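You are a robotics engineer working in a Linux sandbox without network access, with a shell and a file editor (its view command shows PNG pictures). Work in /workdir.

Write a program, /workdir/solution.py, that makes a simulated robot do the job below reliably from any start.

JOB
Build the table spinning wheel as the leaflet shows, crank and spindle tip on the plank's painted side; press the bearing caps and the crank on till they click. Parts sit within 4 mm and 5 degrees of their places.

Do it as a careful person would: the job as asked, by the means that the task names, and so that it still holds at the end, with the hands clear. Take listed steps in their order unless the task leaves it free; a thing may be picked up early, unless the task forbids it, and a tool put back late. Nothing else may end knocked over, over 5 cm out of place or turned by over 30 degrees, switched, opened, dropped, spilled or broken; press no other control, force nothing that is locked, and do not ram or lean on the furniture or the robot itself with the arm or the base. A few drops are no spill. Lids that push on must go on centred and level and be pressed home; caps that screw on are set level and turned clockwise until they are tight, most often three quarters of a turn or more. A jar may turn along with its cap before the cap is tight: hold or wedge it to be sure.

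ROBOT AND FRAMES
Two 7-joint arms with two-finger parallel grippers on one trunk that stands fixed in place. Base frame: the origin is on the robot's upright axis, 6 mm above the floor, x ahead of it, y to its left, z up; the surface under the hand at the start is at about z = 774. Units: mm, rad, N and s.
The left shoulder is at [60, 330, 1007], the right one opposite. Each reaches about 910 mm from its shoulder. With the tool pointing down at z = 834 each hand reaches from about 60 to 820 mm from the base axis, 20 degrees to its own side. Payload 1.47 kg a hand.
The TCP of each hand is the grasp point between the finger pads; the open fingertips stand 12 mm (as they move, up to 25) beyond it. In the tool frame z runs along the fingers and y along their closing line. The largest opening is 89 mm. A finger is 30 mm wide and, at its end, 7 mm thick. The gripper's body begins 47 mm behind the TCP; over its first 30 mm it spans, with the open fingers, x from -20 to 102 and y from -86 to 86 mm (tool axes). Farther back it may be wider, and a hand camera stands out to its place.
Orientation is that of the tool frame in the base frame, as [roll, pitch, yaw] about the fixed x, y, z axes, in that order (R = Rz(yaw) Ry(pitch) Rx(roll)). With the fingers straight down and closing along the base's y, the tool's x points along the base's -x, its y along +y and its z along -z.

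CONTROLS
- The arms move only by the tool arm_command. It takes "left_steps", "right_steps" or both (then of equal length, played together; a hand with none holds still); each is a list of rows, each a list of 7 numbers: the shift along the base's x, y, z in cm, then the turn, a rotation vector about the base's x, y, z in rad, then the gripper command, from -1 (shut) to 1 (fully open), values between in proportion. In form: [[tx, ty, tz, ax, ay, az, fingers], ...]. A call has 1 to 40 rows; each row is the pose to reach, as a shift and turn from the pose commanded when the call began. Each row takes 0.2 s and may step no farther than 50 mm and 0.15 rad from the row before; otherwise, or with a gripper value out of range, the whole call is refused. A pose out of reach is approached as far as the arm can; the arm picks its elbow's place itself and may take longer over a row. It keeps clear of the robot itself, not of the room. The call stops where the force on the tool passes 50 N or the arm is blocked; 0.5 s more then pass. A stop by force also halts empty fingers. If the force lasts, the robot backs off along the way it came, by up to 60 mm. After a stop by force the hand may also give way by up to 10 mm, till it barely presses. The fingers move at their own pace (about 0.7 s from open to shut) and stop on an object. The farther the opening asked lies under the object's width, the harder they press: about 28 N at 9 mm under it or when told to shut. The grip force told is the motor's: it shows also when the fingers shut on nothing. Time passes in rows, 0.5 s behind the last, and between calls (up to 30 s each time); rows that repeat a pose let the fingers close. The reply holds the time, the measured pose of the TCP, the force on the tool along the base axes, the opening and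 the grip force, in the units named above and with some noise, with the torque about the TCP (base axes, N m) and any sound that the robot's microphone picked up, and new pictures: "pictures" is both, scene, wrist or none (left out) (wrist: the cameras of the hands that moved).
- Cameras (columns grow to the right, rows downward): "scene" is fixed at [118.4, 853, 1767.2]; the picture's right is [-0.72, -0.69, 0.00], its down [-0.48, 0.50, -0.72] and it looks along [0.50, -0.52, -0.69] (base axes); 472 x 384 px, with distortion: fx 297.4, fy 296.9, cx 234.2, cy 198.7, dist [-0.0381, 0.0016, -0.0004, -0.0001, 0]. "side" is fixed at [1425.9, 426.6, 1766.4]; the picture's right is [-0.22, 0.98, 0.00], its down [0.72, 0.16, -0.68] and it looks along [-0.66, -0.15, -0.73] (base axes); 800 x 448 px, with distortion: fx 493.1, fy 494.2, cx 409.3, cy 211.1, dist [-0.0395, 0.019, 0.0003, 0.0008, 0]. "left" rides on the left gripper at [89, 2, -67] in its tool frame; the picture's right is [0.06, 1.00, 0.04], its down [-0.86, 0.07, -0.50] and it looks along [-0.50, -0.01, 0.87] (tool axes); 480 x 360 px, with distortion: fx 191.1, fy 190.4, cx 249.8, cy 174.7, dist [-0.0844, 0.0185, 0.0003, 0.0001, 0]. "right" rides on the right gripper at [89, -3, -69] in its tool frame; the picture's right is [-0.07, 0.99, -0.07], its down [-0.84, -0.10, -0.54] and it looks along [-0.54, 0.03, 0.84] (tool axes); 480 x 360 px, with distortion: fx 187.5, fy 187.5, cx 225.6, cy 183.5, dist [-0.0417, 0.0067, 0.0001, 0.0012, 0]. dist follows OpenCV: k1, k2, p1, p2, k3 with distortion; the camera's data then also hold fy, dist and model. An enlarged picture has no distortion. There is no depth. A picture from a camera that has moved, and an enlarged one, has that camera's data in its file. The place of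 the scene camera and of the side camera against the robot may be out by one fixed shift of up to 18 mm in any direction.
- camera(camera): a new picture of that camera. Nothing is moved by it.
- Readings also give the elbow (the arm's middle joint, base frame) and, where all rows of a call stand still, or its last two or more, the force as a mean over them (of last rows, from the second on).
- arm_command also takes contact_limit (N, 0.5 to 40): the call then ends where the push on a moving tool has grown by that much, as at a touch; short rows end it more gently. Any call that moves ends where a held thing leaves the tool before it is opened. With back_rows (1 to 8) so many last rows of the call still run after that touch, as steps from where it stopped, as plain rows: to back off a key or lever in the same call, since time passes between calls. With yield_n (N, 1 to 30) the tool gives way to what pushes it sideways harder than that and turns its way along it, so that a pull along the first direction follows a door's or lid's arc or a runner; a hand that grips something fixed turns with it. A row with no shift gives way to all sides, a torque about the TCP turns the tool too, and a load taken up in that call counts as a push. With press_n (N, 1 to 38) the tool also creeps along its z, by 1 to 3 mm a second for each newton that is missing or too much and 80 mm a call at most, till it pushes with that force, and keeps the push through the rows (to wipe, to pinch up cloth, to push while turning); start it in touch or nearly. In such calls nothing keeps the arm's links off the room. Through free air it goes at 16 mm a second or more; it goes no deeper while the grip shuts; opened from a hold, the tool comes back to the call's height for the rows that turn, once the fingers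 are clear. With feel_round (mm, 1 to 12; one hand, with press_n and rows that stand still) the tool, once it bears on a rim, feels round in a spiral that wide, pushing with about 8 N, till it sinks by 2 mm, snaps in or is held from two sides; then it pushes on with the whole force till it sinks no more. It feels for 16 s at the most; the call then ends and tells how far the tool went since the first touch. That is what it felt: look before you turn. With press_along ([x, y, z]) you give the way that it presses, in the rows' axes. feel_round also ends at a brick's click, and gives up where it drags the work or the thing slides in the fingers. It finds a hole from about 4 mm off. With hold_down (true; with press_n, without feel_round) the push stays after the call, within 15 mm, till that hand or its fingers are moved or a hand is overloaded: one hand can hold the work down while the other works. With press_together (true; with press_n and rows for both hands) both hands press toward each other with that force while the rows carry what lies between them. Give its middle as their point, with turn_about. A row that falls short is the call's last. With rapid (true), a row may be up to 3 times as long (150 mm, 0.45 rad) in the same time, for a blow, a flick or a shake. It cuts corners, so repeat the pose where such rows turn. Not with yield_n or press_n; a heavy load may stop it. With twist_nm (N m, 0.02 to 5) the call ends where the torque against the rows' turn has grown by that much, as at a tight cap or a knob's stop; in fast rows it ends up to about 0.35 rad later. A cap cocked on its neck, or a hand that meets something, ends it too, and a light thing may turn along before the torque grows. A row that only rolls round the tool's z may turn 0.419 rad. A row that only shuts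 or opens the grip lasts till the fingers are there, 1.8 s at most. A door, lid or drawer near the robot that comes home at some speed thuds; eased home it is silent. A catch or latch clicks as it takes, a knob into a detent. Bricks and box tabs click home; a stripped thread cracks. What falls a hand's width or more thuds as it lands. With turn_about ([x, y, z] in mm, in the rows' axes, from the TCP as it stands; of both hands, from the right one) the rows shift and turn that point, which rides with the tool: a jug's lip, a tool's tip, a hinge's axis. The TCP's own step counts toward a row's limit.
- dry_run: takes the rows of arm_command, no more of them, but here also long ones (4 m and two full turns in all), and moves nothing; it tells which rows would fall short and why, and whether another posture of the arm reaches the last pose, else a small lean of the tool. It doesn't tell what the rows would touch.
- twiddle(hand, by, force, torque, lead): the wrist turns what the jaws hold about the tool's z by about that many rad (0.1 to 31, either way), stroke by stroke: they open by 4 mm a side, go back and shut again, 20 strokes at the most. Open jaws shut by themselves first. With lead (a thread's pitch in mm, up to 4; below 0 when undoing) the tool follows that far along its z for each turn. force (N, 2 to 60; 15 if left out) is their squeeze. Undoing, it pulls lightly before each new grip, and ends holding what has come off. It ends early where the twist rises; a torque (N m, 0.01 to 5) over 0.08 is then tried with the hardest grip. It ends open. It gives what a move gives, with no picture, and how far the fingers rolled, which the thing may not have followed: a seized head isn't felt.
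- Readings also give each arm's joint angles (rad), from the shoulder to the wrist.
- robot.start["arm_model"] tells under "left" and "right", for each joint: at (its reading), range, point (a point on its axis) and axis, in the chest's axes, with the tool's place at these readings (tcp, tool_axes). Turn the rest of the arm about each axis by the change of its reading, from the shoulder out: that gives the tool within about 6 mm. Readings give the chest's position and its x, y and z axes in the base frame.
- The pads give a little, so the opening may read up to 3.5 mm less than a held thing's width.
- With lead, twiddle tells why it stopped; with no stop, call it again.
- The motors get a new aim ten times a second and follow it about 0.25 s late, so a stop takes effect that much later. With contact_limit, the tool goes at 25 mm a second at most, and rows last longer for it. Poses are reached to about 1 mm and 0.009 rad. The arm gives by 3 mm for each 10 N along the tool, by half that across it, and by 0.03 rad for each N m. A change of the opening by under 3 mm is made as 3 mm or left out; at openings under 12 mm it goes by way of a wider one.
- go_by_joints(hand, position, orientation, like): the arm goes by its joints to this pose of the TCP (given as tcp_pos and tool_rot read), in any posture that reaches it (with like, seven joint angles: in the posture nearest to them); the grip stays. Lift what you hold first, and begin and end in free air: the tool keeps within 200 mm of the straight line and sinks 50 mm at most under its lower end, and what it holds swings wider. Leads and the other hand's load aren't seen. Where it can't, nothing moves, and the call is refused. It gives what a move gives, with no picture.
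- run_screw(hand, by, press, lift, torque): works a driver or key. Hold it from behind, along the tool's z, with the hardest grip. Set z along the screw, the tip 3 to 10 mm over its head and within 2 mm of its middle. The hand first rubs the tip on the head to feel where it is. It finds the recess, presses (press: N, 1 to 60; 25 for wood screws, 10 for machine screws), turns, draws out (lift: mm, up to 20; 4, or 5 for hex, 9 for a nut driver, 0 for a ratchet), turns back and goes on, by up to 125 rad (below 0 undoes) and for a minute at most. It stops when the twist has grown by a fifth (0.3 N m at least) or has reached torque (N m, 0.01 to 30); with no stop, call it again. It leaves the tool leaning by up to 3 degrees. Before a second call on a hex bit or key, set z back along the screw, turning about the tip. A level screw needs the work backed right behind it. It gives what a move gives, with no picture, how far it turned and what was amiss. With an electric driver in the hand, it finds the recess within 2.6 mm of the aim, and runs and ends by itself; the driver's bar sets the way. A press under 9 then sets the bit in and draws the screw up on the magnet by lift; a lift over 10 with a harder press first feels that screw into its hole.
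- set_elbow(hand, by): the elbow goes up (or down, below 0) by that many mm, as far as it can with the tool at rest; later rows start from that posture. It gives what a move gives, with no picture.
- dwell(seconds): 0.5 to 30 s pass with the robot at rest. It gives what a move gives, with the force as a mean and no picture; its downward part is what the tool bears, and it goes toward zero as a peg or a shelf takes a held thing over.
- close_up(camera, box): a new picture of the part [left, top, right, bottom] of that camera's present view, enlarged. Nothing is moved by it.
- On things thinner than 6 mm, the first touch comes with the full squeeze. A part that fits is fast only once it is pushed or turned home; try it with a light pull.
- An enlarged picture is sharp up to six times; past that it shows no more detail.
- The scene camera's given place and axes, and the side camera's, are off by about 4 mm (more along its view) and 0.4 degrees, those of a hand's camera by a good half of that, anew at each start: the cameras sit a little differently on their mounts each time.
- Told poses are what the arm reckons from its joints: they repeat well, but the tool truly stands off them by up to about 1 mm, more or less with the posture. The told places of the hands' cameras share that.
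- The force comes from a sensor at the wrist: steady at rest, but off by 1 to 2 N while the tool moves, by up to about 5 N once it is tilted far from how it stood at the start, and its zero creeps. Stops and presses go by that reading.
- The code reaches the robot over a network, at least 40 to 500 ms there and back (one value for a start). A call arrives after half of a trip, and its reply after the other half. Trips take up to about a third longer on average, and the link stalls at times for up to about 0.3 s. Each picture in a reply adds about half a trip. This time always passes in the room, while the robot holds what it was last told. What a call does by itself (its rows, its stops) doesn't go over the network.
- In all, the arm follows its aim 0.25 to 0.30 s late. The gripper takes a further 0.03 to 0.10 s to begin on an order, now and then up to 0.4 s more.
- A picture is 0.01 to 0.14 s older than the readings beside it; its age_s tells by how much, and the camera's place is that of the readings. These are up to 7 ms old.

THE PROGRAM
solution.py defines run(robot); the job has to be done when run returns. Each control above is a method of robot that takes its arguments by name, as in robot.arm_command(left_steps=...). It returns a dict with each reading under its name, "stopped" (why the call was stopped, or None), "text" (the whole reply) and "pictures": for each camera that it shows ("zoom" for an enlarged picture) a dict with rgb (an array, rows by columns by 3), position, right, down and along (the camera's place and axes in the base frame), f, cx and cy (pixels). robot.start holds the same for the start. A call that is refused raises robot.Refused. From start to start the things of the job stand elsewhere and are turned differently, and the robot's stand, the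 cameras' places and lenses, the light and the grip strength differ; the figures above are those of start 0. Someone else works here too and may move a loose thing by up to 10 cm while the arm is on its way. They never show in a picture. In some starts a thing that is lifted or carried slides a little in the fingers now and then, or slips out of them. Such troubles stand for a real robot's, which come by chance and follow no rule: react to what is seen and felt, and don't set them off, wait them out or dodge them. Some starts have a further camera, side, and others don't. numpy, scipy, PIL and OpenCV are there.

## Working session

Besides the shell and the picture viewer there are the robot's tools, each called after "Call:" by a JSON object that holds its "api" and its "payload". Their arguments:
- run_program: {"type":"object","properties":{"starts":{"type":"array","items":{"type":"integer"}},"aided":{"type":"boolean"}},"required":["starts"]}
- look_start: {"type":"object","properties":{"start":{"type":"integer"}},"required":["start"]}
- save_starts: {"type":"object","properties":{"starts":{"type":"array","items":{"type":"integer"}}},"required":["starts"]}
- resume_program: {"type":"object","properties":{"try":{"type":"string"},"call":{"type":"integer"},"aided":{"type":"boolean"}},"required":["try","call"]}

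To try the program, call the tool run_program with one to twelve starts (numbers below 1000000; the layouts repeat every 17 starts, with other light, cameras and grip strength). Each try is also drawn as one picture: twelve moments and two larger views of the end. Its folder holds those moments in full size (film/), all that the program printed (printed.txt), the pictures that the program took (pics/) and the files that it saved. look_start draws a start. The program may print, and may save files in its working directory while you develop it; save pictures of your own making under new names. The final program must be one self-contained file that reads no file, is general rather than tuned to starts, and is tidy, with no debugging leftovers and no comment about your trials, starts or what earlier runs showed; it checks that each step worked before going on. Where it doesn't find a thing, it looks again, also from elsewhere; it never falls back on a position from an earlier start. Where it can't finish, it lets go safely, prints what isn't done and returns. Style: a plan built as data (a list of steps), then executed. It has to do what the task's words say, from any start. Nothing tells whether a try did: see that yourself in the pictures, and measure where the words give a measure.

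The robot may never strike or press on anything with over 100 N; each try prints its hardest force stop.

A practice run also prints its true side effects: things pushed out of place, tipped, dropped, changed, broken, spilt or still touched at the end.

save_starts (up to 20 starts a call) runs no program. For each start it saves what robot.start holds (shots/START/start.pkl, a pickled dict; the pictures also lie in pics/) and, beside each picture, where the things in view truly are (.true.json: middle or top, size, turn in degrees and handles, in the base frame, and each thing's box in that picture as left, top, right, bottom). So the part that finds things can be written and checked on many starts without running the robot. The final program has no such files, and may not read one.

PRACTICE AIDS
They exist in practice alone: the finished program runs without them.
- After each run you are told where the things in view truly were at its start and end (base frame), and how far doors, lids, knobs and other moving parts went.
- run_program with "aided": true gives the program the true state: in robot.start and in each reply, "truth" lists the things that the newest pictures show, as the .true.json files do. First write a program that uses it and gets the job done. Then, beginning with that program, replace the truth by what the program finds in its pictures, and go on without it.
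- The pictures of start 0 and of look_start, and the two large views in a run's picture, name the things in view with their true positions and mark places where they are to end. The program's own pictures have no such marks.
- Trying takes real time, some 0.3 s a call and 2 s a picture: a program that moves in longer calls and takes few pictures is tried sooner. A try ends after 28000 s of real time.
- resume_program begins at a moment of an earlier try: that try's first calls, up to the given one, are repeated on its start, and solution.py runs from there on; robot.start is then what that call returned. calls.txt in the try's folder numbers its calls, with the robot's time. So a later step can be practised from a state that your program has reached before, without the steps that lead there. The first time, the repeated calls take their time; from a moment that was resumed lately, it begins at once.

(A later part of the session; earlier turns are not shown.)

Call:
{"api": "run_program", "payload": {"starts": [112,113,114,115,116,2040,3011,4016,5021,6025,7012,8006]}}

```text
start 112: the program ran to its end; ended at 906 s after 461 calls; force stops 0; side effects: none; picture: runs/032_start112/film.png
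truly, at the start (base frame, mm): spinning wheel plank middle [504.0, 123.0, 820.0], turned -4.0 degrees; tall post middle [639.0, 505.0, 859.0], turned 90.0 degrees; short post middle [568.0, -109.0, 831.0], turned 166.0 degrees; tall post middle [639.0, 408.0, 859.0], turned 90.0 degrees; short post middle [552.0, -174.0, 831.0], turned 76.0 degrees; spoked wheel middle [735.0, 456.0, 899.0], turned -90.0 degrees; green spindle middle [672.0, -284.0, 831.0], turned -104.0 degrees; distaff middle [754.0, -161.0, 872.0], turned -11.0 degrees; dressed wool cone middle [679.0, -218.0, 837.0], turned 144.0 degrees; blue yarn bobbin middle [637.0, -150.0, 831.0], turned 47.0 degrees; bearing cap middle [575.0, 490.0, 821.0], turned -95.0 degrees; bearing cap middle [553.0, 417.0, 821.0], turned -102.0 degrees; red crank middle [550.0, -262.0, 828.0], turned -98.0 degrees; spindle parts board middle [644.0, -203.0, 812.0], turned -104.0 degrees
truly, at the end (base frame, mm): spinning wheel plank middle [504.0, 123.0, 820.0], turned -4.0 degrees; tall post middle [420.0, 94.0, 863.0], turned -4.0 degrees; short post middle [650.0, 139.0, 835.0], turned 176.0 degrees; tall post middle [425.0, 164.0, 863.0], turned -4.0 degrees; short post middle [646.0, 88.0, 835.0], turned -4.0 degrees; spoked wheel middle [422.0, 121.0, 919.0], turned -4.0 degrees; green spindle middle [646.0, 93.0, 864.0], turned -4.0 degrees; distaff middle [565.0, 167.0, 876.0], turned 105.0 degrees; dressed wool cone middle [565.0, 168.0, 938.0], turned 125.0 degrees; blue yarn bobbin middle [559.0, 71.0, 835.0], turned -32.0 degrees; bearing cap middle [420.0, 94.0, 934.0], turned -3.0 degrees; bearing cap middle [425.0, 164.0, 934.0], turned -4.0 degrees; red crank middle [417.0, 58.0, 900.0],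 turned -4.0 degrees; small green t-shirt middle [469.0, 878.0, 823.0], its own corners (two of the hem, then the upper outer ends) [[445.0, 832.0, 795.0], [455.0, 897.0, 795.0], [455.0, 965.0, 795.0], [501.0, 810.0, 795.0]], the middle of its top edge [488.0, 932.0, 816.0], 20% lying open; small wicker basket middle [463.0, 877.0, 825.0], turned -95.0 degrees; saffron mortar middle [681.0, 779.0, 822.0], turned -95.0 degrees
truly, parts that move: pepper mill crank turns from 0 (shut) to 360 (open) degrees: 0 at the start, 0 to 0 on the way, 0 at the end; pepper mill drawer slides from 0 (shut) to 70 (open) mm: -0 at the start, -0 to -0 on the way, -0 at the end
Trouble: the bearing cap is not where it was
The spinning wheel is built.

start 113: the program ran to its end; ended at 889 s after 458 calls; force stops 0; side effects: none; picture: runs/032_start113/film.png
truly, at the start (base frame, mm): spinning wheel plank middle [489.0, 77.0, 819.0], turned 73.0 degrees; tall post middle [665.0, -321.0, 858.0], turned -110.0 degrees; short post middle [744.0, 298.0, 830.0], turned -101.0 degrees; tall post middle [698.0, -230.0, 858.0], turned -107.0 degrees; short post middle [753.0, 365.0, 830.0], turned 172.0 degrees; spoked wheel middle [591.0, -244.0, 898.0], turned 70.0 degrees; green spindle middle [621.0, 461.0, 830.0], turned 82.0 degrees; distaff middle [553.0, 329.0, 871.0], turned -116.0 degrees; dressed wool cone middle [602.0, 398.0, 836.0], turned -154.0 degrees; blue yarn bobbin middle [683.0, 297.0, 830.0], turned -1.0 degrees; bearing cap middle [729.0, -319.0, 820.0], turned -20.0 degrees; bearing cap middle [767.0, -259.0, 820.0], turned -79.0 degrees; red crank middle [765.0, 432.0, 827.0], turned 48.0 degrees; wheel parts board middle [645.0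, -263.0, 845.0], turned 70.0 degrees
truly, at the end (base frame, mm): spinning wheel plank middle [489.0, 77.0, 819.0], turned 73.0 degrees; tall post middle [499.0, -12.0, 862.0], turned -107.0 degrees; short post middle [507.0, 223.0, 834.0], turned -107.0 degrees; tall post middle [432.0, 8.0, 862.0], turned -107.0 degrees; short post middle [555.0, 208.0, 834.0], turned 73.0 degrees; spoked wheel middle [473.0, -5.0, 918.0], turned 73.0 degrees; green spindle middle [551.0, 210.0, 863.0], turned 73.0 degrees; distaff middle [459.0, 146.0, 875.0], turned -140.0 degrees; dressed wool cone middle [460.0, 146.0, 938.0], turned 159.0 degrees; blue yarn bobbin middle [552.0, 118.0, 834.0], turned 13.0 degrees; bearing cap middle [499.0, -12.0, 934.0], turned 73.0 degrees; bearing cap middle [432.0, 8.0, 934.0], turned -107.0 degrees; red crank middle [533.0, -23.0, 899.0], turned 73.0 degrees; saffron mortar middle [595.0, 706.0, 821.0], turned -88.0 degrees; small green t-shirt middle [372.0, 779.0, 822.0], its own corners (two of the hem, then the upper outer ends) [[354.0, 730.0, 794.0], [356.0, 795.0, 794.0], [348.0, 863.0, 794.0], [412.0, 715.0, 794.0]], the middle of its top edge [384.0, 834.0, 815.0], 20% lying open; small wicker basket middle [367.0, 777.0, 824.0], turned -88.0 degrees
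truly, parts that move: pepper mill crank turns from 0 (shut) to 360 (open) degrees: 0 at the start, 0 to 0 on the way, 0 at the end; pepper mill drawer slides from 0 (shut) to 70 (open) mm: -0 at the start, -0 to -0 on the way, -0 at the end
The spinning wheel is built.

start 114: the program ran to its end; ended at 927 s after 457 calls; force stops 0; side effects: none; picture: runs/032_start114/film.png
truly, at the start (base frame, mm): spinning wheel plank middle [600.0, 82.0, 822.0], turned -19.0 degrees; tall post middle [722.0, -233.0, 863.0], turned -83.0 degrees; short post middle [720.0, 385.0, 834.0], turned -98.0 degrees; tall post middle [711.0, -135.0, 863.0], turned 100.0 degrees; short post middle [726.0, 454.0, 834.0], turned -94.0 degrees; spoked wheel middle [619.0, -196.0, 903.0], turned 97.0 degrees; green spindle middle [585.0, 545.0, 834.0], turned 86.0 degrees; distaff middle [523.0, 406.0, 876.0], turned -157.0 degrees; dressed wool cone middle [599.0, 472.0, 840.0], turned 1.0 degrees; blue yarn bobbin middle [622.0, 420.0, 834.0], turned 41.0 degrees; bearing cap middle [774.0, -236.0, 824.0], turned -33.0 degrees; bearing cap middle [784.0, -156.0, 824.0], turned 68.0 degrees; red crank middle [727.0, 525.0, 831.0], turned -115.0 degrees; spindle parts board middle [627.0, 467.0, 814.0], turned 86.0 degrees; wheel parts board middle [677.0, -189.0, 849.0], turned 97.0 degrees; saffron mortar middle [541.0, 800.0, 823.0], turned -84.0 degrees
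truly, at the end (base frame, mm): spinning wheel plank middle [600.0, 82.0, 822.0], turned -19.0 degrees; tall post middle [509.0, 76.0, 867.0], turned -19.0 degrees; short post middle [749.0, 58.0, 838.0], turned 160.0 degrees; tall post middle [533.0, 144.0, 867.0], turned 161.0 degrees; short post middle [732.0, 9.0, 838.0], turned 161.0 degrees; spoked wheel middle [518.0, 101.0, 924.0], turned -19.0 degrees; green spindle middle [734.0, 14.0, 868.0], turned -19.0 degrees; distaff middle [673.0, 110.0, 880.0], turned -56.0 degrees; dressed wool cone middle [673.0, 110.0, 944.0], turned 27.0 degrees; blue yarn bobbin middle [641.0, 16.0, 838.0], turned -23.0 degrees; bearing cap middle [509.0, 76.0, 940.0], turned -19.0 degrees; bearing cap middle [533.0, 144.0, 940.0], turned -19.0 degrees; red crank middle [497.0, 40.0, 905.0], turned -19.0 degrees; saffron mortar middle [541.0, 800.0, 823.0], turned -84.0 degrees; brass pestle middle [649.0, 783.0, 802.0], turned 172.0 degrees; spindle parts board middle [627.0, 467.0, 814.0], turned 85.0 degrees
truly, parts that move: pepper mill crank turns from 0 (shut) to 360 (open) degrees: 0 at the start, 0 to 0 on the way, 0 at the end; pepper mill drawer slides from 0 (shut) to 70 (open) mm: -0 at the start, -0 to -0 on the way, -0 at the end
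Trouble: the front tall post is not seen in its place
The spinning wheel is built.

start 115: the program ran to its end; ended at 4518 s after 974 calls; force stops 0; side effects: none; picture: runs/032_start115/film.png
truly, at the start (base frame, mm): spinning wheel plank middle [524.0, 12.0, 813.0], turned 22.0 degrees; tall post middle [650.0, 389.0, 852.0], turned 104.0 degrees; short post middle [557.0, -269.0, 824.0], turned 5.0 degrees; tall post middle [673.0, 296.0, 852.0], turned 104.0 degrees; short post middle [563.0, -335.0, 824.0], turned 95.0 degrees; spoked wheel middle [754.0, 365.0, 891.0], turned -76.0 degrees; green spindle middle [711.0, -398.0, 825.0], turned -85.0 degrees; distaff middle [747.0, -257.0, 865.0], turned -87.0 degrees; dressed wool cone middle [700.0, -347.0, 830.0], turned 72.0 degrees; blue yarn bobbin middle [646.0, -290.0, 825.0], turned 19.0 degrees; bearing cap middle [586.0, 355.0, 815.0], turned -31.0 degrees; bearing cap middle [613.0, 265.0, 815.0], turned 171.0 degrees; red crank middle [556.0, -414.0, 822.0], turned 12.0 degrees; wheel parts board middle [699.0, 352.0, 839.0], turned -76.0 degrees
truly, at the end (base frame, mm): spinning wheel plank middle [524.0, 12.0, 813.0], turned 22.0 degrees; tall post middle [462.0, -49.0, 856.0], turned -158.0 degrees; short post middle [557.0, -269.0, 824.0], turned 5.0 degrees; tall post middle [437.0, 13.0, 856.0], turned -158.0 degrees; short post middle [563.0, -335.0, 824.0], turned 95.0 degrees; spoked wheel middle [453.0, -26.0, 911.0], turned 22.0 degrees; green spindle middle [711.0, -398.0, 825.0], turned -85.0 degrees; distaff middle [747.0, -257.0, 865.0], turned -87.0 degrees; dressed wool cone middle [700.0, -347.0, 830.0], turned 72.0 degrees; blue yarn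 bobbin middle [646.0, -290.0, 825.0], turned 19.0 degrees; bearing cap middle [462.0, -49.0, 926.0], turned 20.0 degrees; bearing cap middle [437.0, 13.0, 926.0], turned -159.0 degrees; red crank middle [477.0, -83.0, 889.0], turned 22.0 degrees; small green t-shirt middle [460.0, 759.0, 817.0], its own corners (two of the hem, then the upper outer ends) [[437.0, 713.0, 789.0], [446.0, 778.0, 789.0], [444.0, 846.0, 789.0], [493.0, 692.0, 789.0]], the middle of its top edge [477.0, 813.0, 810.0], 20% lying open; small wicker basket middle [454.0, 758.0, 819.0], turned -93.0 degrees; saffron mortar middle [674.0, 665.0, 816.0], turned -93.0 degrees
truly, parts that move: pepper mill crank turns from 0 (shut) to 360 (open) degrees: 0 at the start, 0 to 0 on the way, 0 at the end
Trouble: the fingers missed the bearing cap
Trouble: the bearing cap is not where it was
Trouble: the wheel is not seen in its place
Trouble: the crank is gone from its place
Trouble: no crank was found
Trouble: no crank was found
Trouble: no crank was found
Trouble: no crank was found
Trouble: no crank was found
Trouble: no crank was found
Not done: crank, rear short post, front short post, spindle, distaff, wool cone, bobbin

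start 116: the program ran to its end; ended at 998 s after 434 calls; force stops 0; side effects: none; picture: runs/032_start116/film.png
truly, at the start (base frame, mm): spinning wheel plank middle [510.0, 129.0, 819.0], turned 120.0 degrees; tall post middle [636.0, 518.0, 858.0], turned 99.0 degrees; short post middle [512.0, -160.0, 830.0], turned 98.0 degrees; tall post middle [651.0, 425.0, 858.0], turned 99.0 degrees; short post middle [521.0, -225.0, 830.0], turned 97.0 degrees; spoked wheel middle [736.0, 487.0, 897.0], turned -81.0 degrees; green spindle middle [671.0, -280.0, 831.0], turned -82.0 degrees; distaff middle [700.0, -138.0, 871.0], turned 141.0 degrees; dressed wool cone middle [659.0, -229.0, 837.0], turned -150.0 degrees; blue yarn bobbin middle [567.0, -161.0, 831.0], turned -93.0 degrees; bearing cap middle [584.0, 495.0, 821.0], turned 81.0 degrees; bearing cap middle [578.0, 409.0, 821.0], turned -121.0 degrees; red crank middle [530.0, -304.0, 828.0], turned 80.0 degrees
truly, at the end (base frame, mm): spinning wheel plank middle [510.0, 129.0, 819.0], turned 120.0 degrees; tall post middle [580.0, 77.0, 862.0], turned -60.0 degrees; short post middle [417.0, 239.0, 834.0], turned -60.0 degrees; tall post middle [522.0, 43.0, 862.0], turned -60.0 degrees; short post middle [460.0, 264.0, 834.0], turned -59.0 degrees; spoked wheel middle [558.0, 64.0, 917.0], turned 120.0 degrees; green spindle middle [457.0, 262.0, 863.0], turned 120.0 degrees; distaff middle [441.0, 154.0, 875.0], turned 126.0 degrees; dressed wool cone middle [440.0, 155.0, 936.0], turned 165.0 degrees; blue yarn bobbin middle [523.0, 202.0, 835.0], turned 178.0 degrees; bearing cap middle [580.0, 77.0, 932.0], turned -60.0 degrees; bearing cap middle [522.0,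 43.0, 932.0], turned 120.0 degrees; red crank middle [611.0, 94.0, 898.0], turned 120.0 degrees; saffron mortar middle [637.0, 785.0, 822.0], turned -92.0 degrees; small green t-shirt middle [421.0, 874.0, 823.0], its own corners (two of the hem, then the upper outer ends) [[399.0, 827.0, 796.0], [407.0, 892.0, 795.0], [403.0, 960.0, 795.0], [456.0, 807.0, 795.0]], the middle of its top edge [437.0, 928.0, 816.0], 20% lying open; small wicker basket middle [415.0, 873.0, 826.0], turned -92.0 degrees
truly, parts that move: pepper mill crank turns from 0 (shut) to 360 (open) degrees: 0 at the start, 0 to 0 on the way, 0 at the end
The spinning wheel is built.

start 2040: the program ran to its end; ended at 876 s after 440 calls; force stops 0; side effects: none; picture: runs/032_start2040/film.png
truly, at the start (base frame, mm): spinning wheel plank middle [512.0, -13.0, 806.0], turned 30.0 degrees; tall post middle [586.0, -333.0, 847.0], turned 76.0 degrees; short post middle [640.0, 379.0, 818.0], turned 64.0 degrees; tall post middle [560.0, -427.0, 847.0], turned 75.0 degrees; short post middle [609.0, 317.0, 818.0], turned -26.0 degrees; spoked wheel middle [667.0, -406.0, 887.0], turned -105.0 degrees; green spindle middle [706.0, 182.0, 818.0], turned -116.0 degrees; distaff middle [814.0, 288.0, 860.0], turned 155.0 degrees; dressed wool cone middle [727.0, 229.0, 824.0], turned -91.0 degrees; blue yarn bobbin middle [727.0, 327.0, 818.0], turned 99.0 degrees; bearing cap middle [514.0, -300.0, 808.0], turned -10.0 degrees; bearing cap middle [483.0, -409.0, 808.0], turned -59.0 degrees; red crank middle [576.0, 254.0, 815.0], turned -49.0 degrees; wheel parts board middle [611.0, -390.0, 833.0], turned -105.0 degrees; spindle parts board middle [696.0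, 269.0, 799.0], turned -116.0 degrees
truly, at the end (base frame, mm): spinning wheel plank middle [512.0, -13.0, 806.0], turned 30.0 degrees; tall post middle [422.0, -23.0, 851.0], turned 30.0 degrees; short post middle [653.0, 39.0, 822.0], turned 30.0 degrees; tall post middle [458.0, -85.0, 851.0], turned 30.0 degrees; short post middle [627.0, 83.0, 822.0], turned -150.0 degrees; spoked wheel middle [444.0, -60.0, 908.0], turned 30.0 degrees; green spindle middle [651.0, 44.0, 852.0], turned 30.0 degrees; distaff middle [539.0, 60.0, 864.0], turned 50.0 degrees; dressed wool cone middle [539.0, 60.0, 927.0], turned 179.0 degrees; blue yarn bobbin middle [588.0, -26.0, 822.0], turned 54.0 degrees; bearing cap middle [422.0, -23.0, 923.0], turned 29.0 degrees; bearing cap middle [458.0, -85.0, 923.0], turned -151.0 degrees; red crank middle [476.0, -116.0, 888.0], turned 30.0 degrees; small green t-shirt middle [466.0, 748.0, 809.0], its own corners (two of the hem, then the upper outer ends) [[441.0, 702.0, 781.0], [453.0, 766.0, 781.0], [453.0, 835.0, 781.0], [497.0, 679.0, 781.0]], the middle of its top edge [485.0, 801.0, 802.0], 20% lying open; small wicker basket middle [460.0, 747.0, 811.0], turned -95.0 degrees; saffron mortar middle [677.0, 646.0, 808.0], turned -95.0 degrees
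truly, parts that move: pepper mill crank turns from 0 (shut) to 360 (open) degrees: 0 at the start, 0 to 0 on the way, 0 at the end
The spinning wheel is built.

start 3011: the program ran to its end; ended at 933 s after 458 calls; force stops 0; side effects: none; picture: runs/032_start3011/film.png
truly, at the start (base frame, mm): spinning wheel plank middle [461.0, -7.0, 819.0], turned -2.0 degrees; tall post middle [607.0, -401.0, 858.0], turned -89.0 degrees; short post middle [704.0, 276.0, 830.0], turned -82.0 degrees; tall post middle [603.0, -306.0, 858.0], turned 90.0 degrees; short post middle [695.0, 342.0, 830.0], turned 8.0 degrees; spoked wheel middle [510.0, -358.0, 897.0], turned 92.0 degrees; green spindle middle [543.0, 397.0, 830.0], turned 98.0 degrees; distaff middle [515.0, 253.0, 871.0], turned 30.0 degrees; dressed wool cone middle [538.0, 309.0, 836.0], turned -93.0 degrees; blue yarn bobbin middle [639.0, 263.0, 831.0], turned -25.0 degrees; bearing cap middle [659.0, -397.0, 820.0], turned -81.0 degrees; bearing cap middle [673.0, -282.0, 820.0], turned -84.0 degrees; red crank middle [654.0, 405.0, 828.0], turned 7.0 degrees; spindle parts board middle [599.0, 333.0, 811.0], turned 98.0 degrees
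truly, at the end (base frame, mm): spinning wheel plank middle [461.0, -7.0, 819.0], turned -2.0 degrees; tall post middle [379.0, -37.0, 862.0], turned -2.0 degrees; short post middle [605.0, 12.0, 834.0], turned 178.0 degrees; tall post middle [382.0, 31.0, 862.0], turned 178.0 degrees; short post middle [603.0, -38.0, 834.0], turned -3.0 degrees; spoked wheel middle [380.0, -11.0, 917.0], turned -2.0 degrees; green spindle middle [604.0, -34.0, 863.0], turned -2.0 degrees; distaff middle [520.0, 38.0, 875.0], turned -44.0 degrees; dressed wool cone middle [521.0, 38.0, 936.0], turned -126.0 degrees; blue yarn bobbin middle [516.0, -56.0, 834.0], turned -82.0 degrees; bearing cap middle [379.0, -37.0, 932.0], turned -2.0 degrees; bearing cap middle [382.0, 31.0, 932.0], turned 178.0 degrees; red crank middle [378.0, -74.0, 898.0], turned -2.0 degrees; saffron mortar middle [567.0, 648.0, 822.0], turned -92.0 degrees; small green t-shirt middle [351.0, 737.0, 822.0], its own corners (two of the hem, then the upper outer ends) [[329.0, 689.0, 795.0], [336.0, 755.0, 795.0], [333.0, 823.0, 795.0], [386.0, 670.0, 795.0]], the middle of its top edge [367.0, 791.0, 815.0], 20% lying open; small wicker basket middle [345.0, 735.0, 825.0], turned -92.0 degrees
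truly, parts that move: pepper mill drawer slides from 0 (shut) to 70 (open) mm: -0 at the start, -0 to -0 on the way, -0 at the end
Trouble: the front tall post is not seen in its place
The spinning wheel is built.

start 4016: the program ran to its end; ended at 979 s after 452 calls; force stops 0; side effects: none; picture: runs/032_start4016/film.png
truly, at the start (base frame, mm): spinning wheel plank middle [661.0, 78.0, 801.0], turned -147.0 degrees; tall post middle [638.0, 445.0, 839.0], turned 95.0 degrees; short post middle [616.0, -118.0, 812.0], turned 85.0 degrees; tall post middle [646.0, 352.0, 839.0], turned 96.0 degrees; short post middle [609.0, -183.0, 812.0], turned 90.0 degrees; spoked wheel middle [735.0, 406.0, 877.0], turned -85.0 degrees; green spindle middle [741.0, -270.0, 812.0], turned -95.0 degrees; distaff middle [801.0, -140.0, 852.0], turned 38.0 degrees; dressed wool cone middle [733.0, -221.0, 818.0], turned 177.0 degrees; blue yarn bobbin middle [677.0, -107.0, 812.0], turned -105.0 degrees; bearing cap middle [572.0, 431.0, 802.0], turned 25.0 degrees; bearing cap middle [575.0, 321.0, 802.0], turned -82.0 degrees; red crank middle [596.0, -273.0, 809.0], turned -175.0 degrees; spindle parts board middle [702.0, -196.0, 793.0], turned -95.0 degrees
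truly, at the end (base frame, mm): spinning wheel plank middle [661.0, 78.0, 801.0], turned -147.0 degrees; tall post middle [710.0, 149.0, 843.0], turned 33.0 degrees; short post middle [556.0, -18.0, 815.0], turned 33.0 degrees; tall post middle [746.0, 93.0, 843.0], turned 33.0 degrees; short post middle [530.0, 23.0, 815.0], turned -147.0 degrees; spoked wheel middle [723.0, 128.0, 897.0], turned -147.0 degrees; green spindle middle [533.0, 20.0, 844.0], turned -147.0 degrees; distaff middle [639.0, 8.0, 855.0], turned 146.0 degrees; dressed wool cone middle [639.0, 9.0, 916.0], turned 136.0 degrees; blue yarn bobbin middle [589.0, 87.0, 816.0], turned 133.0 degrees; bearing cap middle [710.0, 149.0, 912.0], turned -147.0 degrees; bearing cap middle [746.0, 93.0, 912.0], turned 33.0 degrees; red crank middle [690.0, 180.0, 879.0], turned -147.0 degrees; small green t-shirt middle [393.0, 796.0, 805.0], its own corners (two of the hem, then the upper outer ends) [[376.0, 747.0, 777.0], [377.0, 813.0, 777.0], [368.0, 880.0, 777.0], [434.0, 733.0, 777.0]], the middle of its top edge [405.0, 852.0, 798.0], 20% lying open; saffron mortar middle [617.0, 727.0, 804.0], turned -87.0 degrees; small wicker basket middle [388.0, 795.0, 807.0], turned -87.0 degrees
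truly, parts that move: pepper mill crank turns from 0 (shut) to 360 (open) degrees: 0 at the start, 0 to 0 on the way, 0 at the end
The spinning wheel is built.

start 5021: the program ran to its end; ended at 908 s after 426 calls; force stops 0; side effects: none; picture: runs/032_start5021/film.png
truly, at the start (base frame, mm): spinning wheel plank middle [537.0, -116.0, 821.0], turned 135.0 degrees; tall post middle [692.0, -500.0, 861.0], turned -84.0 degrees; short post middle [737.0, 215.0, 833.0], turned 114.0 degrees; tall post middle [682.0, -403.0, 861.0], turned -84.0 degrees; short post middle [714.0, 279.0, 833.0], turned -74.0 degrees; spoked wheel middle [593.0, -441.0, 896.0], turned 90.0 degrees; green spindle middle [552.0, 304.0, 833.0], turned 109.0 degrees; distaff middle [552.0, 155.0, 874.0], turned 16.0 degrees; dressed wool cone middle [611.0, 217.0, 839.0], turned -57.0 degrees; blue yarn bobbin middle [648.0, 172.0, 833.0], turned -138.0 degrees; bearing cap middle [770.0, -468.0, 823.0], turned 126.0 degrees; bearing cap middle [727.0, -408.0, 823.0], turned 111.0 degrees; red crank middle [651.0, 340.0, 830.0], turned 149.0 degrees; small green t-shirt middle [346.0, 634.0, 824.0], its own corners (two of the hem, then the upper outer ends) [[329.0, 584.0, 797.0], [330.0, 650.0, 796.0], [320.0, 718.0, 796.0], [388.0, 571.0, 796.0]], the middle of its top edge [357.0, 690.0, 817.0], 20% lying open; small wicker basket middle [341.0, 632.0, 827.0], turned -86.0 degrees; saffron mortar middle [571.0, 567.0, 823.0], turned -86.0 degrees
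truly, at the end (base frame, mm): spinning wheel plank middle [537.0, -116.0, 821.0], turned 135.0 degrees; tall post middle [620.0, -150.0, 865.0], turned -45.0 degrees; short post middle [416.0, -30.0, 836.0], turned 135.0 degrees; tall post middle [570.0, -200.0, 865.0], turned -45.0 degrees; short post middle [453.0, 6.0, 836.0], turned -45.0 degrees; spoked wheel middle [601.0, -169.0, 922.0], turned 135.0 degrees; green spindle middle [449.0, 3.0, 866.0], turned 135.0 degrees; distaff middle [461.0, -108.0, 878.0], turned -13.0 degrees; dressed wool cone middle [461.0, -109.0, 941.0], turned -84.0 degrees; blue yarn bobbin middle [531.0, -41.0, 837.0], turned -139.0 degrees; bearing cap middle [620.0, -150.0, 937.0], turned -46.0 degrees; bearing cap middle [570.0, -200.0, 937.0], turned -46.0 degrees; red crank middle [646.0, -125.0, 903.0], turned 135.0 degrees; small green t-shirt middle [346.0, 634.0, 824.0], its own corners (two of the hem, then the upper outer ends) [[329.0, 584.0, 797.0], [330.0, 650.0, 796.0], [320.0, 718.0, 796.0], [388.0, 571.0, 796.0]], the middle of its top edge [357.0, 690.0, 817.0], 20% lying open; saffron mortar middle [571.0, 567.0, 823.0], turned -86.0 degrees; small wicker basket middle [341.0, 632.0, 827.0], turned -86.0 degrees
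truly, parts that move: pepper mill crank turns from 0 (shut) to 360 (open) degrees: 0 at the start, 0 to 0 on the way, 0 at the end; pepper mill drawer slides from 0 (shut) to 70 (open) mm: -0 at the start, -0 to -0 on the way, -0 at the end
The spinning wheel is built.

start 6025: the program ran to its end; ended at 902 s after 411 calls; force stops 0; side effects: none; picture: runs/032_start6025/film.png
truly, at the start (base frame, mm): spinning wheel plank middle [484.0, 149.0, 807.0], turned 158.0 degrees; tall post middle [610.0, 486.0, 846.0], turned 93.0 degrees; short post middle [508.0, -141.0, 818.0], turned -98.0 degrees; tall post middle [615.0, 390.0, 846.0], turned 93.0 degrees; short post middle [502.0, -207.0, 818.0], turned 85.0 degrees; spoked wheel middle [707.0, 443.0, 885.0], turned -87.0 degrees; green spindle middle [637.0, -295.0, 818.0], turned -95.0 degrees; distaff middle [697.0, -161.0, 858.0], turned -19.0 degrees; dressed wool cone middle [629.0, -199.0, 824.0], turned -99.0 degrees; blue yarn bobbin middle [598.0, -155.0, 818.0], turned 161.0 degrees; bearing cap middle [546.0, 503.0, 808.0], turned 165.0 degrees; bearing cap middle [537.0, 397.0, 808.0], turned 85.0 degrees; red crank middle [501.0, -269.0, 815.0], turned 79.0 degrees; spindle parts board middle [597.0, -220.0, 799.0], turned -95.0 degrees
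truly, at the end (base frame, mm): spinning wheel plank middle [484.0, 150.0, 807.0], turned 158.0 degrees; tall post middle [572.0, 151.0, 849.0], turned -22.0 degrees; short post middle [342.0, 180.0, 821.0], turned -22.0 degrees; tall post middle [547.0, 88.0, 849.0], turned -22.0 degrees; short post middle [361.0, 226.0, 821.0], turned 158.0 degrees; spoked wheel middle [563.0, 127.0, 905.0], turned 158.0 degrees; green spindle middle [359.0, 223.0, 850.0], turned 158.0 degrees; distaff middle [413.0, 127.0, 862.0], turned -145.0 degrees; dressed wool cone middle [413.0, 127.0, 924.0], turned -16.0 degrees; blue yarn bobbin middle [448.0, 215.0, 822.0], turned -115.0 degrees; bearing cap middle [572.0, 151.0, 920.0], turned -22.0 degrees; bearing cap middle [547.0, 88.0, 920.0], turned -22.0 degrees; red crank middle [586.0, 185.0, 886.0], turned 158.0 degrees; small green t-shirt middle [433.0, 876.0, 810.0], its own corners (two of the hem, then the upper outer ends) [[410.0, 829.0, 783.0], [420.0, 894.0, 782.0], [418.0, 963.0, 782.0], [466.0, 808.0, 782.0]], the middle of its top edge [451.0, 930.0, 803.0], 20% lying open; saffron mortar middle [647.0, 780.0, 809.0], turned -94.0 degrees; small wicker basket middle [428.0, 875.0, 813.0], turned -94.0 degrees
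truly, parts that move: pepper mill crank turns from 0 (shut) to 360 (open) degrees: 0 at the start, 0 to 0 on the way, 0 at the end
The spinning wheel is built.

start 7012: the program ran to its end; ended at 1883 s after 1033 calls; force stops 0; side effects: none; picture: runs/032_start7012/film.png
truly, at the start (base frame, mm): spinning wheel plank middle [488.0, -98.0, 802.0], turned 144.0 degrees; tall post middle [675.0, -448.0, 841.0], turned 91.0 degrees; short post middle [736.0, 173.0, 813.0], turned -82.0 degrees; tall post middle [673.0, -352.0, 841.0], turned -89.0 degrees; short post middle [726.0, 239.0, 813.0], turned -82.0 degrees; spoked wheel middle [579.0, -402.0, 880.0], turned 91.0 degrees; green spindle middle [574.0, 295.0, 813.0], turned 98.0 degrees; distaff middle [545.0, 150.0, 854.0], turned 128.0 degrees; dressed wool cone middle [584.0, 230.0, 819.0], turned 74.0 degrees; blue yarn bobbin middle [649.0, 183.0, 813.0], turned 61.0 degrees; bearing cap middle [747.0, -433.0, 803.0], turned -112.0 degrees; bearing cap middle [747.0, -356.0, 803.0], turned 167.0 degrees; red crank middle [689.0, 330.0, 810.0], turned 62.0 degrees; spindle parts board middle [631.0, 230.0, 794.0], turned 98.0 degrees; wheel parts board middle [636.0, -401.0, 828.0], turned 91.0 degrees
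truly, at the end (base frame, mm): spinning wheel plank middle [488.0, -99.0, 802.0], turned 144.0 degrees; tall post middle [574.0, -119.0, 845.0], turned 144.0 degrees; short post middle [736.0, 173.0, 813.0], turned -82.0 degrees; tall post middle [534.0, -175.0, 845.0], turned -36.0 degrees; short post middle [726.0, 239.0, 813.0], turned -82.0 degrees; spoked wheel middle [559.0, -140.0, 901.0], turned 144.0 degrees; green spindle middle [574.0, 295.0, 813.0], turned 98.0 degrees; distaff middle [545.0, 150.0, 854.0], turned 128.0 degrees; dressed wool cone middle [584.0, 230.0, 819.0], turned 74.0 degrees; blue yarn bobbin middle [649.0, 183.0, 813.0], turned 61.0 degrees; bearing cap middle [747.0, -433.0, 803.0], turned -112.0 degrees; bearing cap middle [536.0, -172.0, 916.0], turned -37.0 degrees; red crank middle [689.0, 330.0, 810.0], turned 62.0 degrees; saffron mortar middle [542.0, 578.0, 804.0], turned -87.0 degrees; small green t-shirt middle [318.0, 647.0, 805.0], its own corners (two of the hem, then the upper outer ends) [[301.0, 598.0, 778.0], [302.0, 664.0, 777.0], [292.0, 731.0, 777.0], [359.0, 584.0, 777.0]], the middle of its top edge [329.0, 703.0, 798.0], 20% lying open; pomegranate half middle [526.0, 768.0, 793.0], turned 69.0 degrees
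truly, parts that move: pepper mill crank turns from 0 (shut) to 360 (open) degrees: 0 at the start, 0 to 0 on the way, 0 at the end
Trouble: the fingers missed the bearing cap
Trouble: the bearing cap is not where it was
Trouble: the rear cap did not click
Trouble: the rear cap did not click
Trouble: the rear cap did not click
Trouble: the rear cap did not click
Trouble: the rear cap did not click
Trouble: the rear cap did not click
Trouble: the rear cap did not click
Trouble: the rear cap did not click
Trouble: the rear cap did not click
Trouble: the rear cap did not click
Trouble: the rear cap did not click
Trouble: the rear cap did not click
Trouble: the rear cap did not click
Trouble: the rear cap did not click
Trouble: the rear cap did not click
Trouble: the rear cap did not click
Trouble: the rear cap did not click
Trouble: the rear cap did not click
Trouble: the rear cap did not click
Trouble: the rear cap did not click
Not done: rear cap, front cap, crank, rear short post, front short post, spindle, distaff, wool cone, bobbin

start 8006: the program ran to its end; ended at 893 s after 446 calls; force stops 0; side effects: none; picture: runs/032_start8006/film.png
truly, at the start (base frame, mm): spinning wheel plank middle [542.0, 167.0, 807.0], turned 15.0 degrees; tall post middle [568.0, 520.0, 847.0], turned 106.0 degrees; short post middle [551.0, -125.0, 818.0], turned 95.0 degrees; tall post middle [595.0, 425.0, 847.0], turned 106.0 degrees; short post middle [562.0, -193.0, 818.0], turned 99.0 degrees; spoked wheel middle [676.0, 499.0, 887.0], turned -74.0 degrees; green spindle middle [720.0, -246.0, 818.0], turned -81.0 degrees; distaff middle [746.0, -97.0, 860.0], turned -14.0 degrees; dressed wool cone middle [689.0, -177.0, 824.0], turned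 22.0 degrees; blue yarn bobbin middle [614.0, -123.0, 819.0], turned 153.0 degrees; bearing cap middle [499.0, 488.0, 808.0], turned 65.0 degrees; bearing cap middle [545.0, 400.0, 808.0], turned 51.0 degrees; red crank middle [582.0, -239.0, 816.0], turned 121.0 degrees; spindle parts board middle [660.0, -181.0, 799.0], turned -81.0 degrees
truly, at the end (base frame, mm): spinning wheel plank middle [542.0, 167.0, 807.0], turned 15.0 degrees; tall post middle [470.0, 112.0, 851.0], turned 15.0 degrees; short post middle [678.0, 230.0, 822.0], turned 15.0 degrees; tall post middle [452.0, 180.0, 851.0], turned -165.0 degrees; short post middle [692.0, 180.0, 822.0], turned 15.0 degrees; spoked wheel middle [463.0, 138.0, 908.0], turned 15.0 degrees; green spindle middle [691.0, 184.0, 852.0], turned 15.0 degrees; distaff middle [587.0, 230.0, 864.0], turned -75.0 degrees; dressed wool cone middle [587.0, 231.0, 928.0], turned 127.0 degrees; blue yarn bobbin middle [612.0, 134.0, 822.0], turned 32.0 degrees; bearing cap middle [470.0, 112.0, 924.0], turned 15.0 degrees; bearing cap middle [452.0, 180.0, 924.0], turned -165.0 degrees; red crank middle [479.0, 76.0, 889.0], turned 15.0 degrees; saffron mortar middle [514.0, 771.0, 808.0], turned -84.0 degrees; brass pestle middle [623.0, 753.0, 787.0], turned 172.0 degrees; pepper mill crank middle [813.0, 753.0, 968.0], turned to 0.0 degrees (shut 0.0, open 360.0)
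truly, parts that move: pepper mill crank turns from 0 (shut) to 360 (open) degrees: 0 at the start, 0 to 0 on the way, 0 at the end
The spinning wheel is built.
```

```bash
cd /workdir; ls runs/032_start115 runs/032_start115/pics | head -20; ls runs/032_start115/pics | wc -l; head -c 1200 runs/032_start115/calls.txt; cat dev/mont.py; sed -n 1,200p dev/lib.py
```

```text
runs/032_start115:
calls.txt
film
film.png
pics
printed.txt
solution.py

runs/032_start115/pics:
000_left.json
000_left.png
000_right.json
000_right.png
000_scene.json
000_scene.png
000_side.json
000_side.png
005_zoom.json
005_zoom.png
007_zoom.json
724
1 6.7 s arm_command
2 12.0 s arm_command
3 12.2 s close_up
4 16.9 s arm_command
5 17.2 s close_up
6 17.5 s close_up
7 21.0 s arm_command
8 21.3 s close_up
9 21.7 s close_up
10 24.4 s arm_command
11 24.6 s close_up
12 25.0 s close_up
13 29.2 s arm_command
14 29.4 s close_up
15 29.8 s close_up
16 32.7 s arm_command
17 33.0 s close_up
18 33.3 s close_up
19 39.5 s arm_command
20 44.2 s arm_command
21 44.4 s close_up
22 48.6 s arm_command
23 48.9 s close_up
24 49.2 s close_up
25 52.4 s arm_command
26 52.6 s close_up
27 53.0 s close_up
28 55.6 s arm_command
29 55.9 s close_up
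30 56.2 s close_up
31 59.7 s arm_command
32 60.0 s close_up
33 60.3 s close_up
34 63.5 s arm_command
35 63.8 s close_up
36 64.1 s close_up
37 68.2 s arm_command
38 76.3 s arm_command
39 78.8 s arm_command
40 82.5 s arm_command
41 84.0 s arm_command
42 87.3 s arm_command
43 87.6 s close_up
44 90.0 s arm_command
45 90.2 s close_up
46 92.7 s arm_command
47 96.1 s go_by_joints
48 100.4 s arm_command
49 100.7 s close_up
50 105.1 s arm_command
51 108.1 s arm_command
52 108.4 s close_up
53 111.2 s arm_command
54 111.5 s close_up
55 114.5 s arm_command
56 114.7 s close_up
57 142.2 s arm_command
58 142.5 s close_up
59 144.5 import sys
from PIL import Image, ImageDraw
def mont(files,out,cols=2,scale=1.0):
    ims=[Image.open(f).convert('RGB') for f in files]
    ims=[i.resize((int(i.width*scale),int(i.height*scale)),Image.LANCZOS) for i in ims]
    w=max(i.width for i in ims);h=max(i.height for i in ims)
    rows=(len(ims)+cols-1)//cols
    M=Image.new('RGB',(w*cols,h*rows))
    d=ImageDraw.Draw(M)
    for k,i in enumerate(ims):
        M.paste(i,((k%cols)*w,(k//cols)*h))
        d.text(((k%cols)*w+2,(k//cols)*h+2),'/'.join(files[k].replace('/pics','').split('/')[-2:]),fill=(0,255,255))
    M.save(out)
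if __name__=='__main__':
    mont(sys.argv[4:],sys.argv[1],int(sys.argv[2]),float(sys.argv[3]))
import glob,pickle,sys,time
sys.path.insert(0,'/workdir/dev')
exec(compile(''.join(open(f).read() for f in sorted(glob.glob('/workdir/src/*.py'))),'/workdir/tmp/all.py','exec'))
open('/workdir/tmp/all.py','w').write(''.join(open(f).read() for f in sorted(glob.glob('/workdir/src/*.py'))))
from rect import hcat,vcat,save,rect
np.set_printoptions(precision=2,suppress=True,linewidth=200)
def draw(view,items,blockers=(),k=1.0):
    im=cv2.resize((view.rgb*255).astype('u1'),None,fx=k,fy=k,interpolation=cv2.INTER_CUBIC if k>=1 else cv2.INTER_AREA)
    for sh,T in items:
        for u in (view.project(view.edges(sh,T,blockers)[0])+.5)*k-.5:
            cv2.circle(im,tuple(int(round(x*16)) for x in u),10,(0,255,255),-1,cv2.LINE_AA,4)
    return im
def yawof(T): return np.degrees(np.arctan2(T[1,0],T[0,0]))
def truepose(t,s):
    n=t['name'];R=rot(Z*np.radians(t['yaw']));c=np.array(t['centre']);f=t['foot_top_z'][0]
    if 'plank' in n: return pose(R,[c[0],c[1],f+26*s])
    if 'board' in n: return pose(R,[c[0],c[1],f+22*s])
    if n=='spoked wheel': return pose(R@rot(X*PI/2),c+R@Y*8.5*s)
    if n=='green spindle': return pose(R@rot(X*PI/2),c+R@Y*23*s)
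    if 'crank' in n: return pose(R@rot(-Z*PI/2),np.array([c[0],c[1],f])+R@Y*19*s)
    return pose(R,[c[0],c[1],f])
import json,os
def loadrun(d):
    D=pickle.load(open(d+'/log.pkl','rb'));D['dir']=d
    F=sorted(glob.glob(d+'/pics/*_zoom.png'),key=lambda f:int(os.path.basename(f).split('_')[0]))
    C=[l for l in D['log'] if l['call']=='close_up']
    for l,f in zip(C,F[max(0,len(F)-len(C)):]): l['file']=f
    return D
def loadpic(f):
    p={k:np.array(v) for k,v in json.load(open(f[:-4]+'.json')).items()};p['rgb']=cv2.imread(f)[...,::-1].copy();return p
def grippers(l): return [(gripper_shape(l['w'][k]),l['tcp'][k]) for k in l['w']]
KINDS={'tall post':TALL_POST,'short post':SHORT_POST,'spoked wheel':WHEEL,'bearing cap':CAP,'red crank':CRANK,'green spindle':SPINDLE,'distaff':DISTAFF,'dressed wool cone':CONE,'blue yarn bobbin':BOBBIN}
def truebench(T):
    T=[t for t in T if 'foot_top_z' in t];P=[t for t in T if 'plank' in t['name']][0];s=(P['size'][0]+P['size'][1])/536
    b=Bench();b.scale=s;b.table=P['foot_top_z'][0];b.plank=Thing(plank_shape(s),truepose(P,s));b.surveyed=True
    for t in T:
        if t['name'] in KINDS:
            k=KINDS[t['name']];p=Thing(k.shape(s),truepose(t,s),k);b.parts.append(p)
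            base=pose(rot(Z*np.radians(t['yaw'])),[*p.pose[:2,3],b.table+22*s])
            if k.cradle: b.cradles.append(Thing(cradle_shape(s,*k.cradle),base))
            if k is SPINDLE: b.boards.append(Thing(slab_shape(s,*BOARD_SIZE),base@pose(np.eye(3),[-75*s,-72*s,0])))
            if k is WHEEL: b.boards.append(Thing(slab_shape(s,*BOARD_SIZE),base@pose(np.eye(3),[0,-68*s,0])))
            if k.stored[2,3]<0: b.holes.append(base[:3,3])
    return b
BYNAME={k.name:k for k in KINDS.values()}
def viewof(l,fix,bal=np.ones(3)): return View(loadpic(l['file']),fix[l['cam']],bal)
def benchof(N):
    b=Bench();s=b.scale=N['s'];b.table=N['table'];b.plank=Thing(plank_shape(s),N['P']);b.surveyed=True
    b.boards=[Thing(slab_shape(s,*BOARD_SIZE),p) for p in N['boards']];b.parts=[Thing(BYNAME[n].shape(s),p,BYNAME[n]) for n,p in N['parts']]
    b.holes=N['holes'];b.cradles=[Thing(cradle_shape(s,*(WHEEL if big else SPINDLE).cradle),p) for big,p in N['cradles']]
    return b
def builderof(N):
    r=type('F',(),{})();r.start=pickle.load(open('/workdir/shots/0/start.pkl','rb'));w=Builder(r);w.bench=benchof(N);w.fitted={k:w.bench.parts[i] for k,i in N['fitted'].items()};w.clicked=N['clicked'];return w
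def stateat(D,n): return max([x for x in D['note']+[f['state'] for f in D['fits'] if 'state' in f] if x['n']<=n],key=lambda x:x['n'])
def lean(T): return round(np.degrees(angle(T[:3,2],-Z)))
def builderat(D,n):
    """the builder as it was after call n (without load)"""
    N=stateat(D,n);r=type('F',(),{})();r.start=D['start'];w=Builder(r);w.bench=benchof(N);w.fitted={k:w.bench.parts[i] for k,i in N['fitted'].items()};w.clicked=N['clicked'];l=D['log'][n-1]
    for a in w.arms:
        T=l['tcp'][a.name];a.readings.update({a.name+'_tcp_pos':T[:3,3],a.name+'_tool_rot':Rotation.from_matrix(T[:3,:3]).as_euler('xyz'),a.name+'_gripper_width':l['w'][a.name],a.name+'_joint angles':l['q'][a.name]});a.asked_opening=a.opening;a.correction=N['fix'][a.name];a.balance=N['bal'][a.name]
    return w
```

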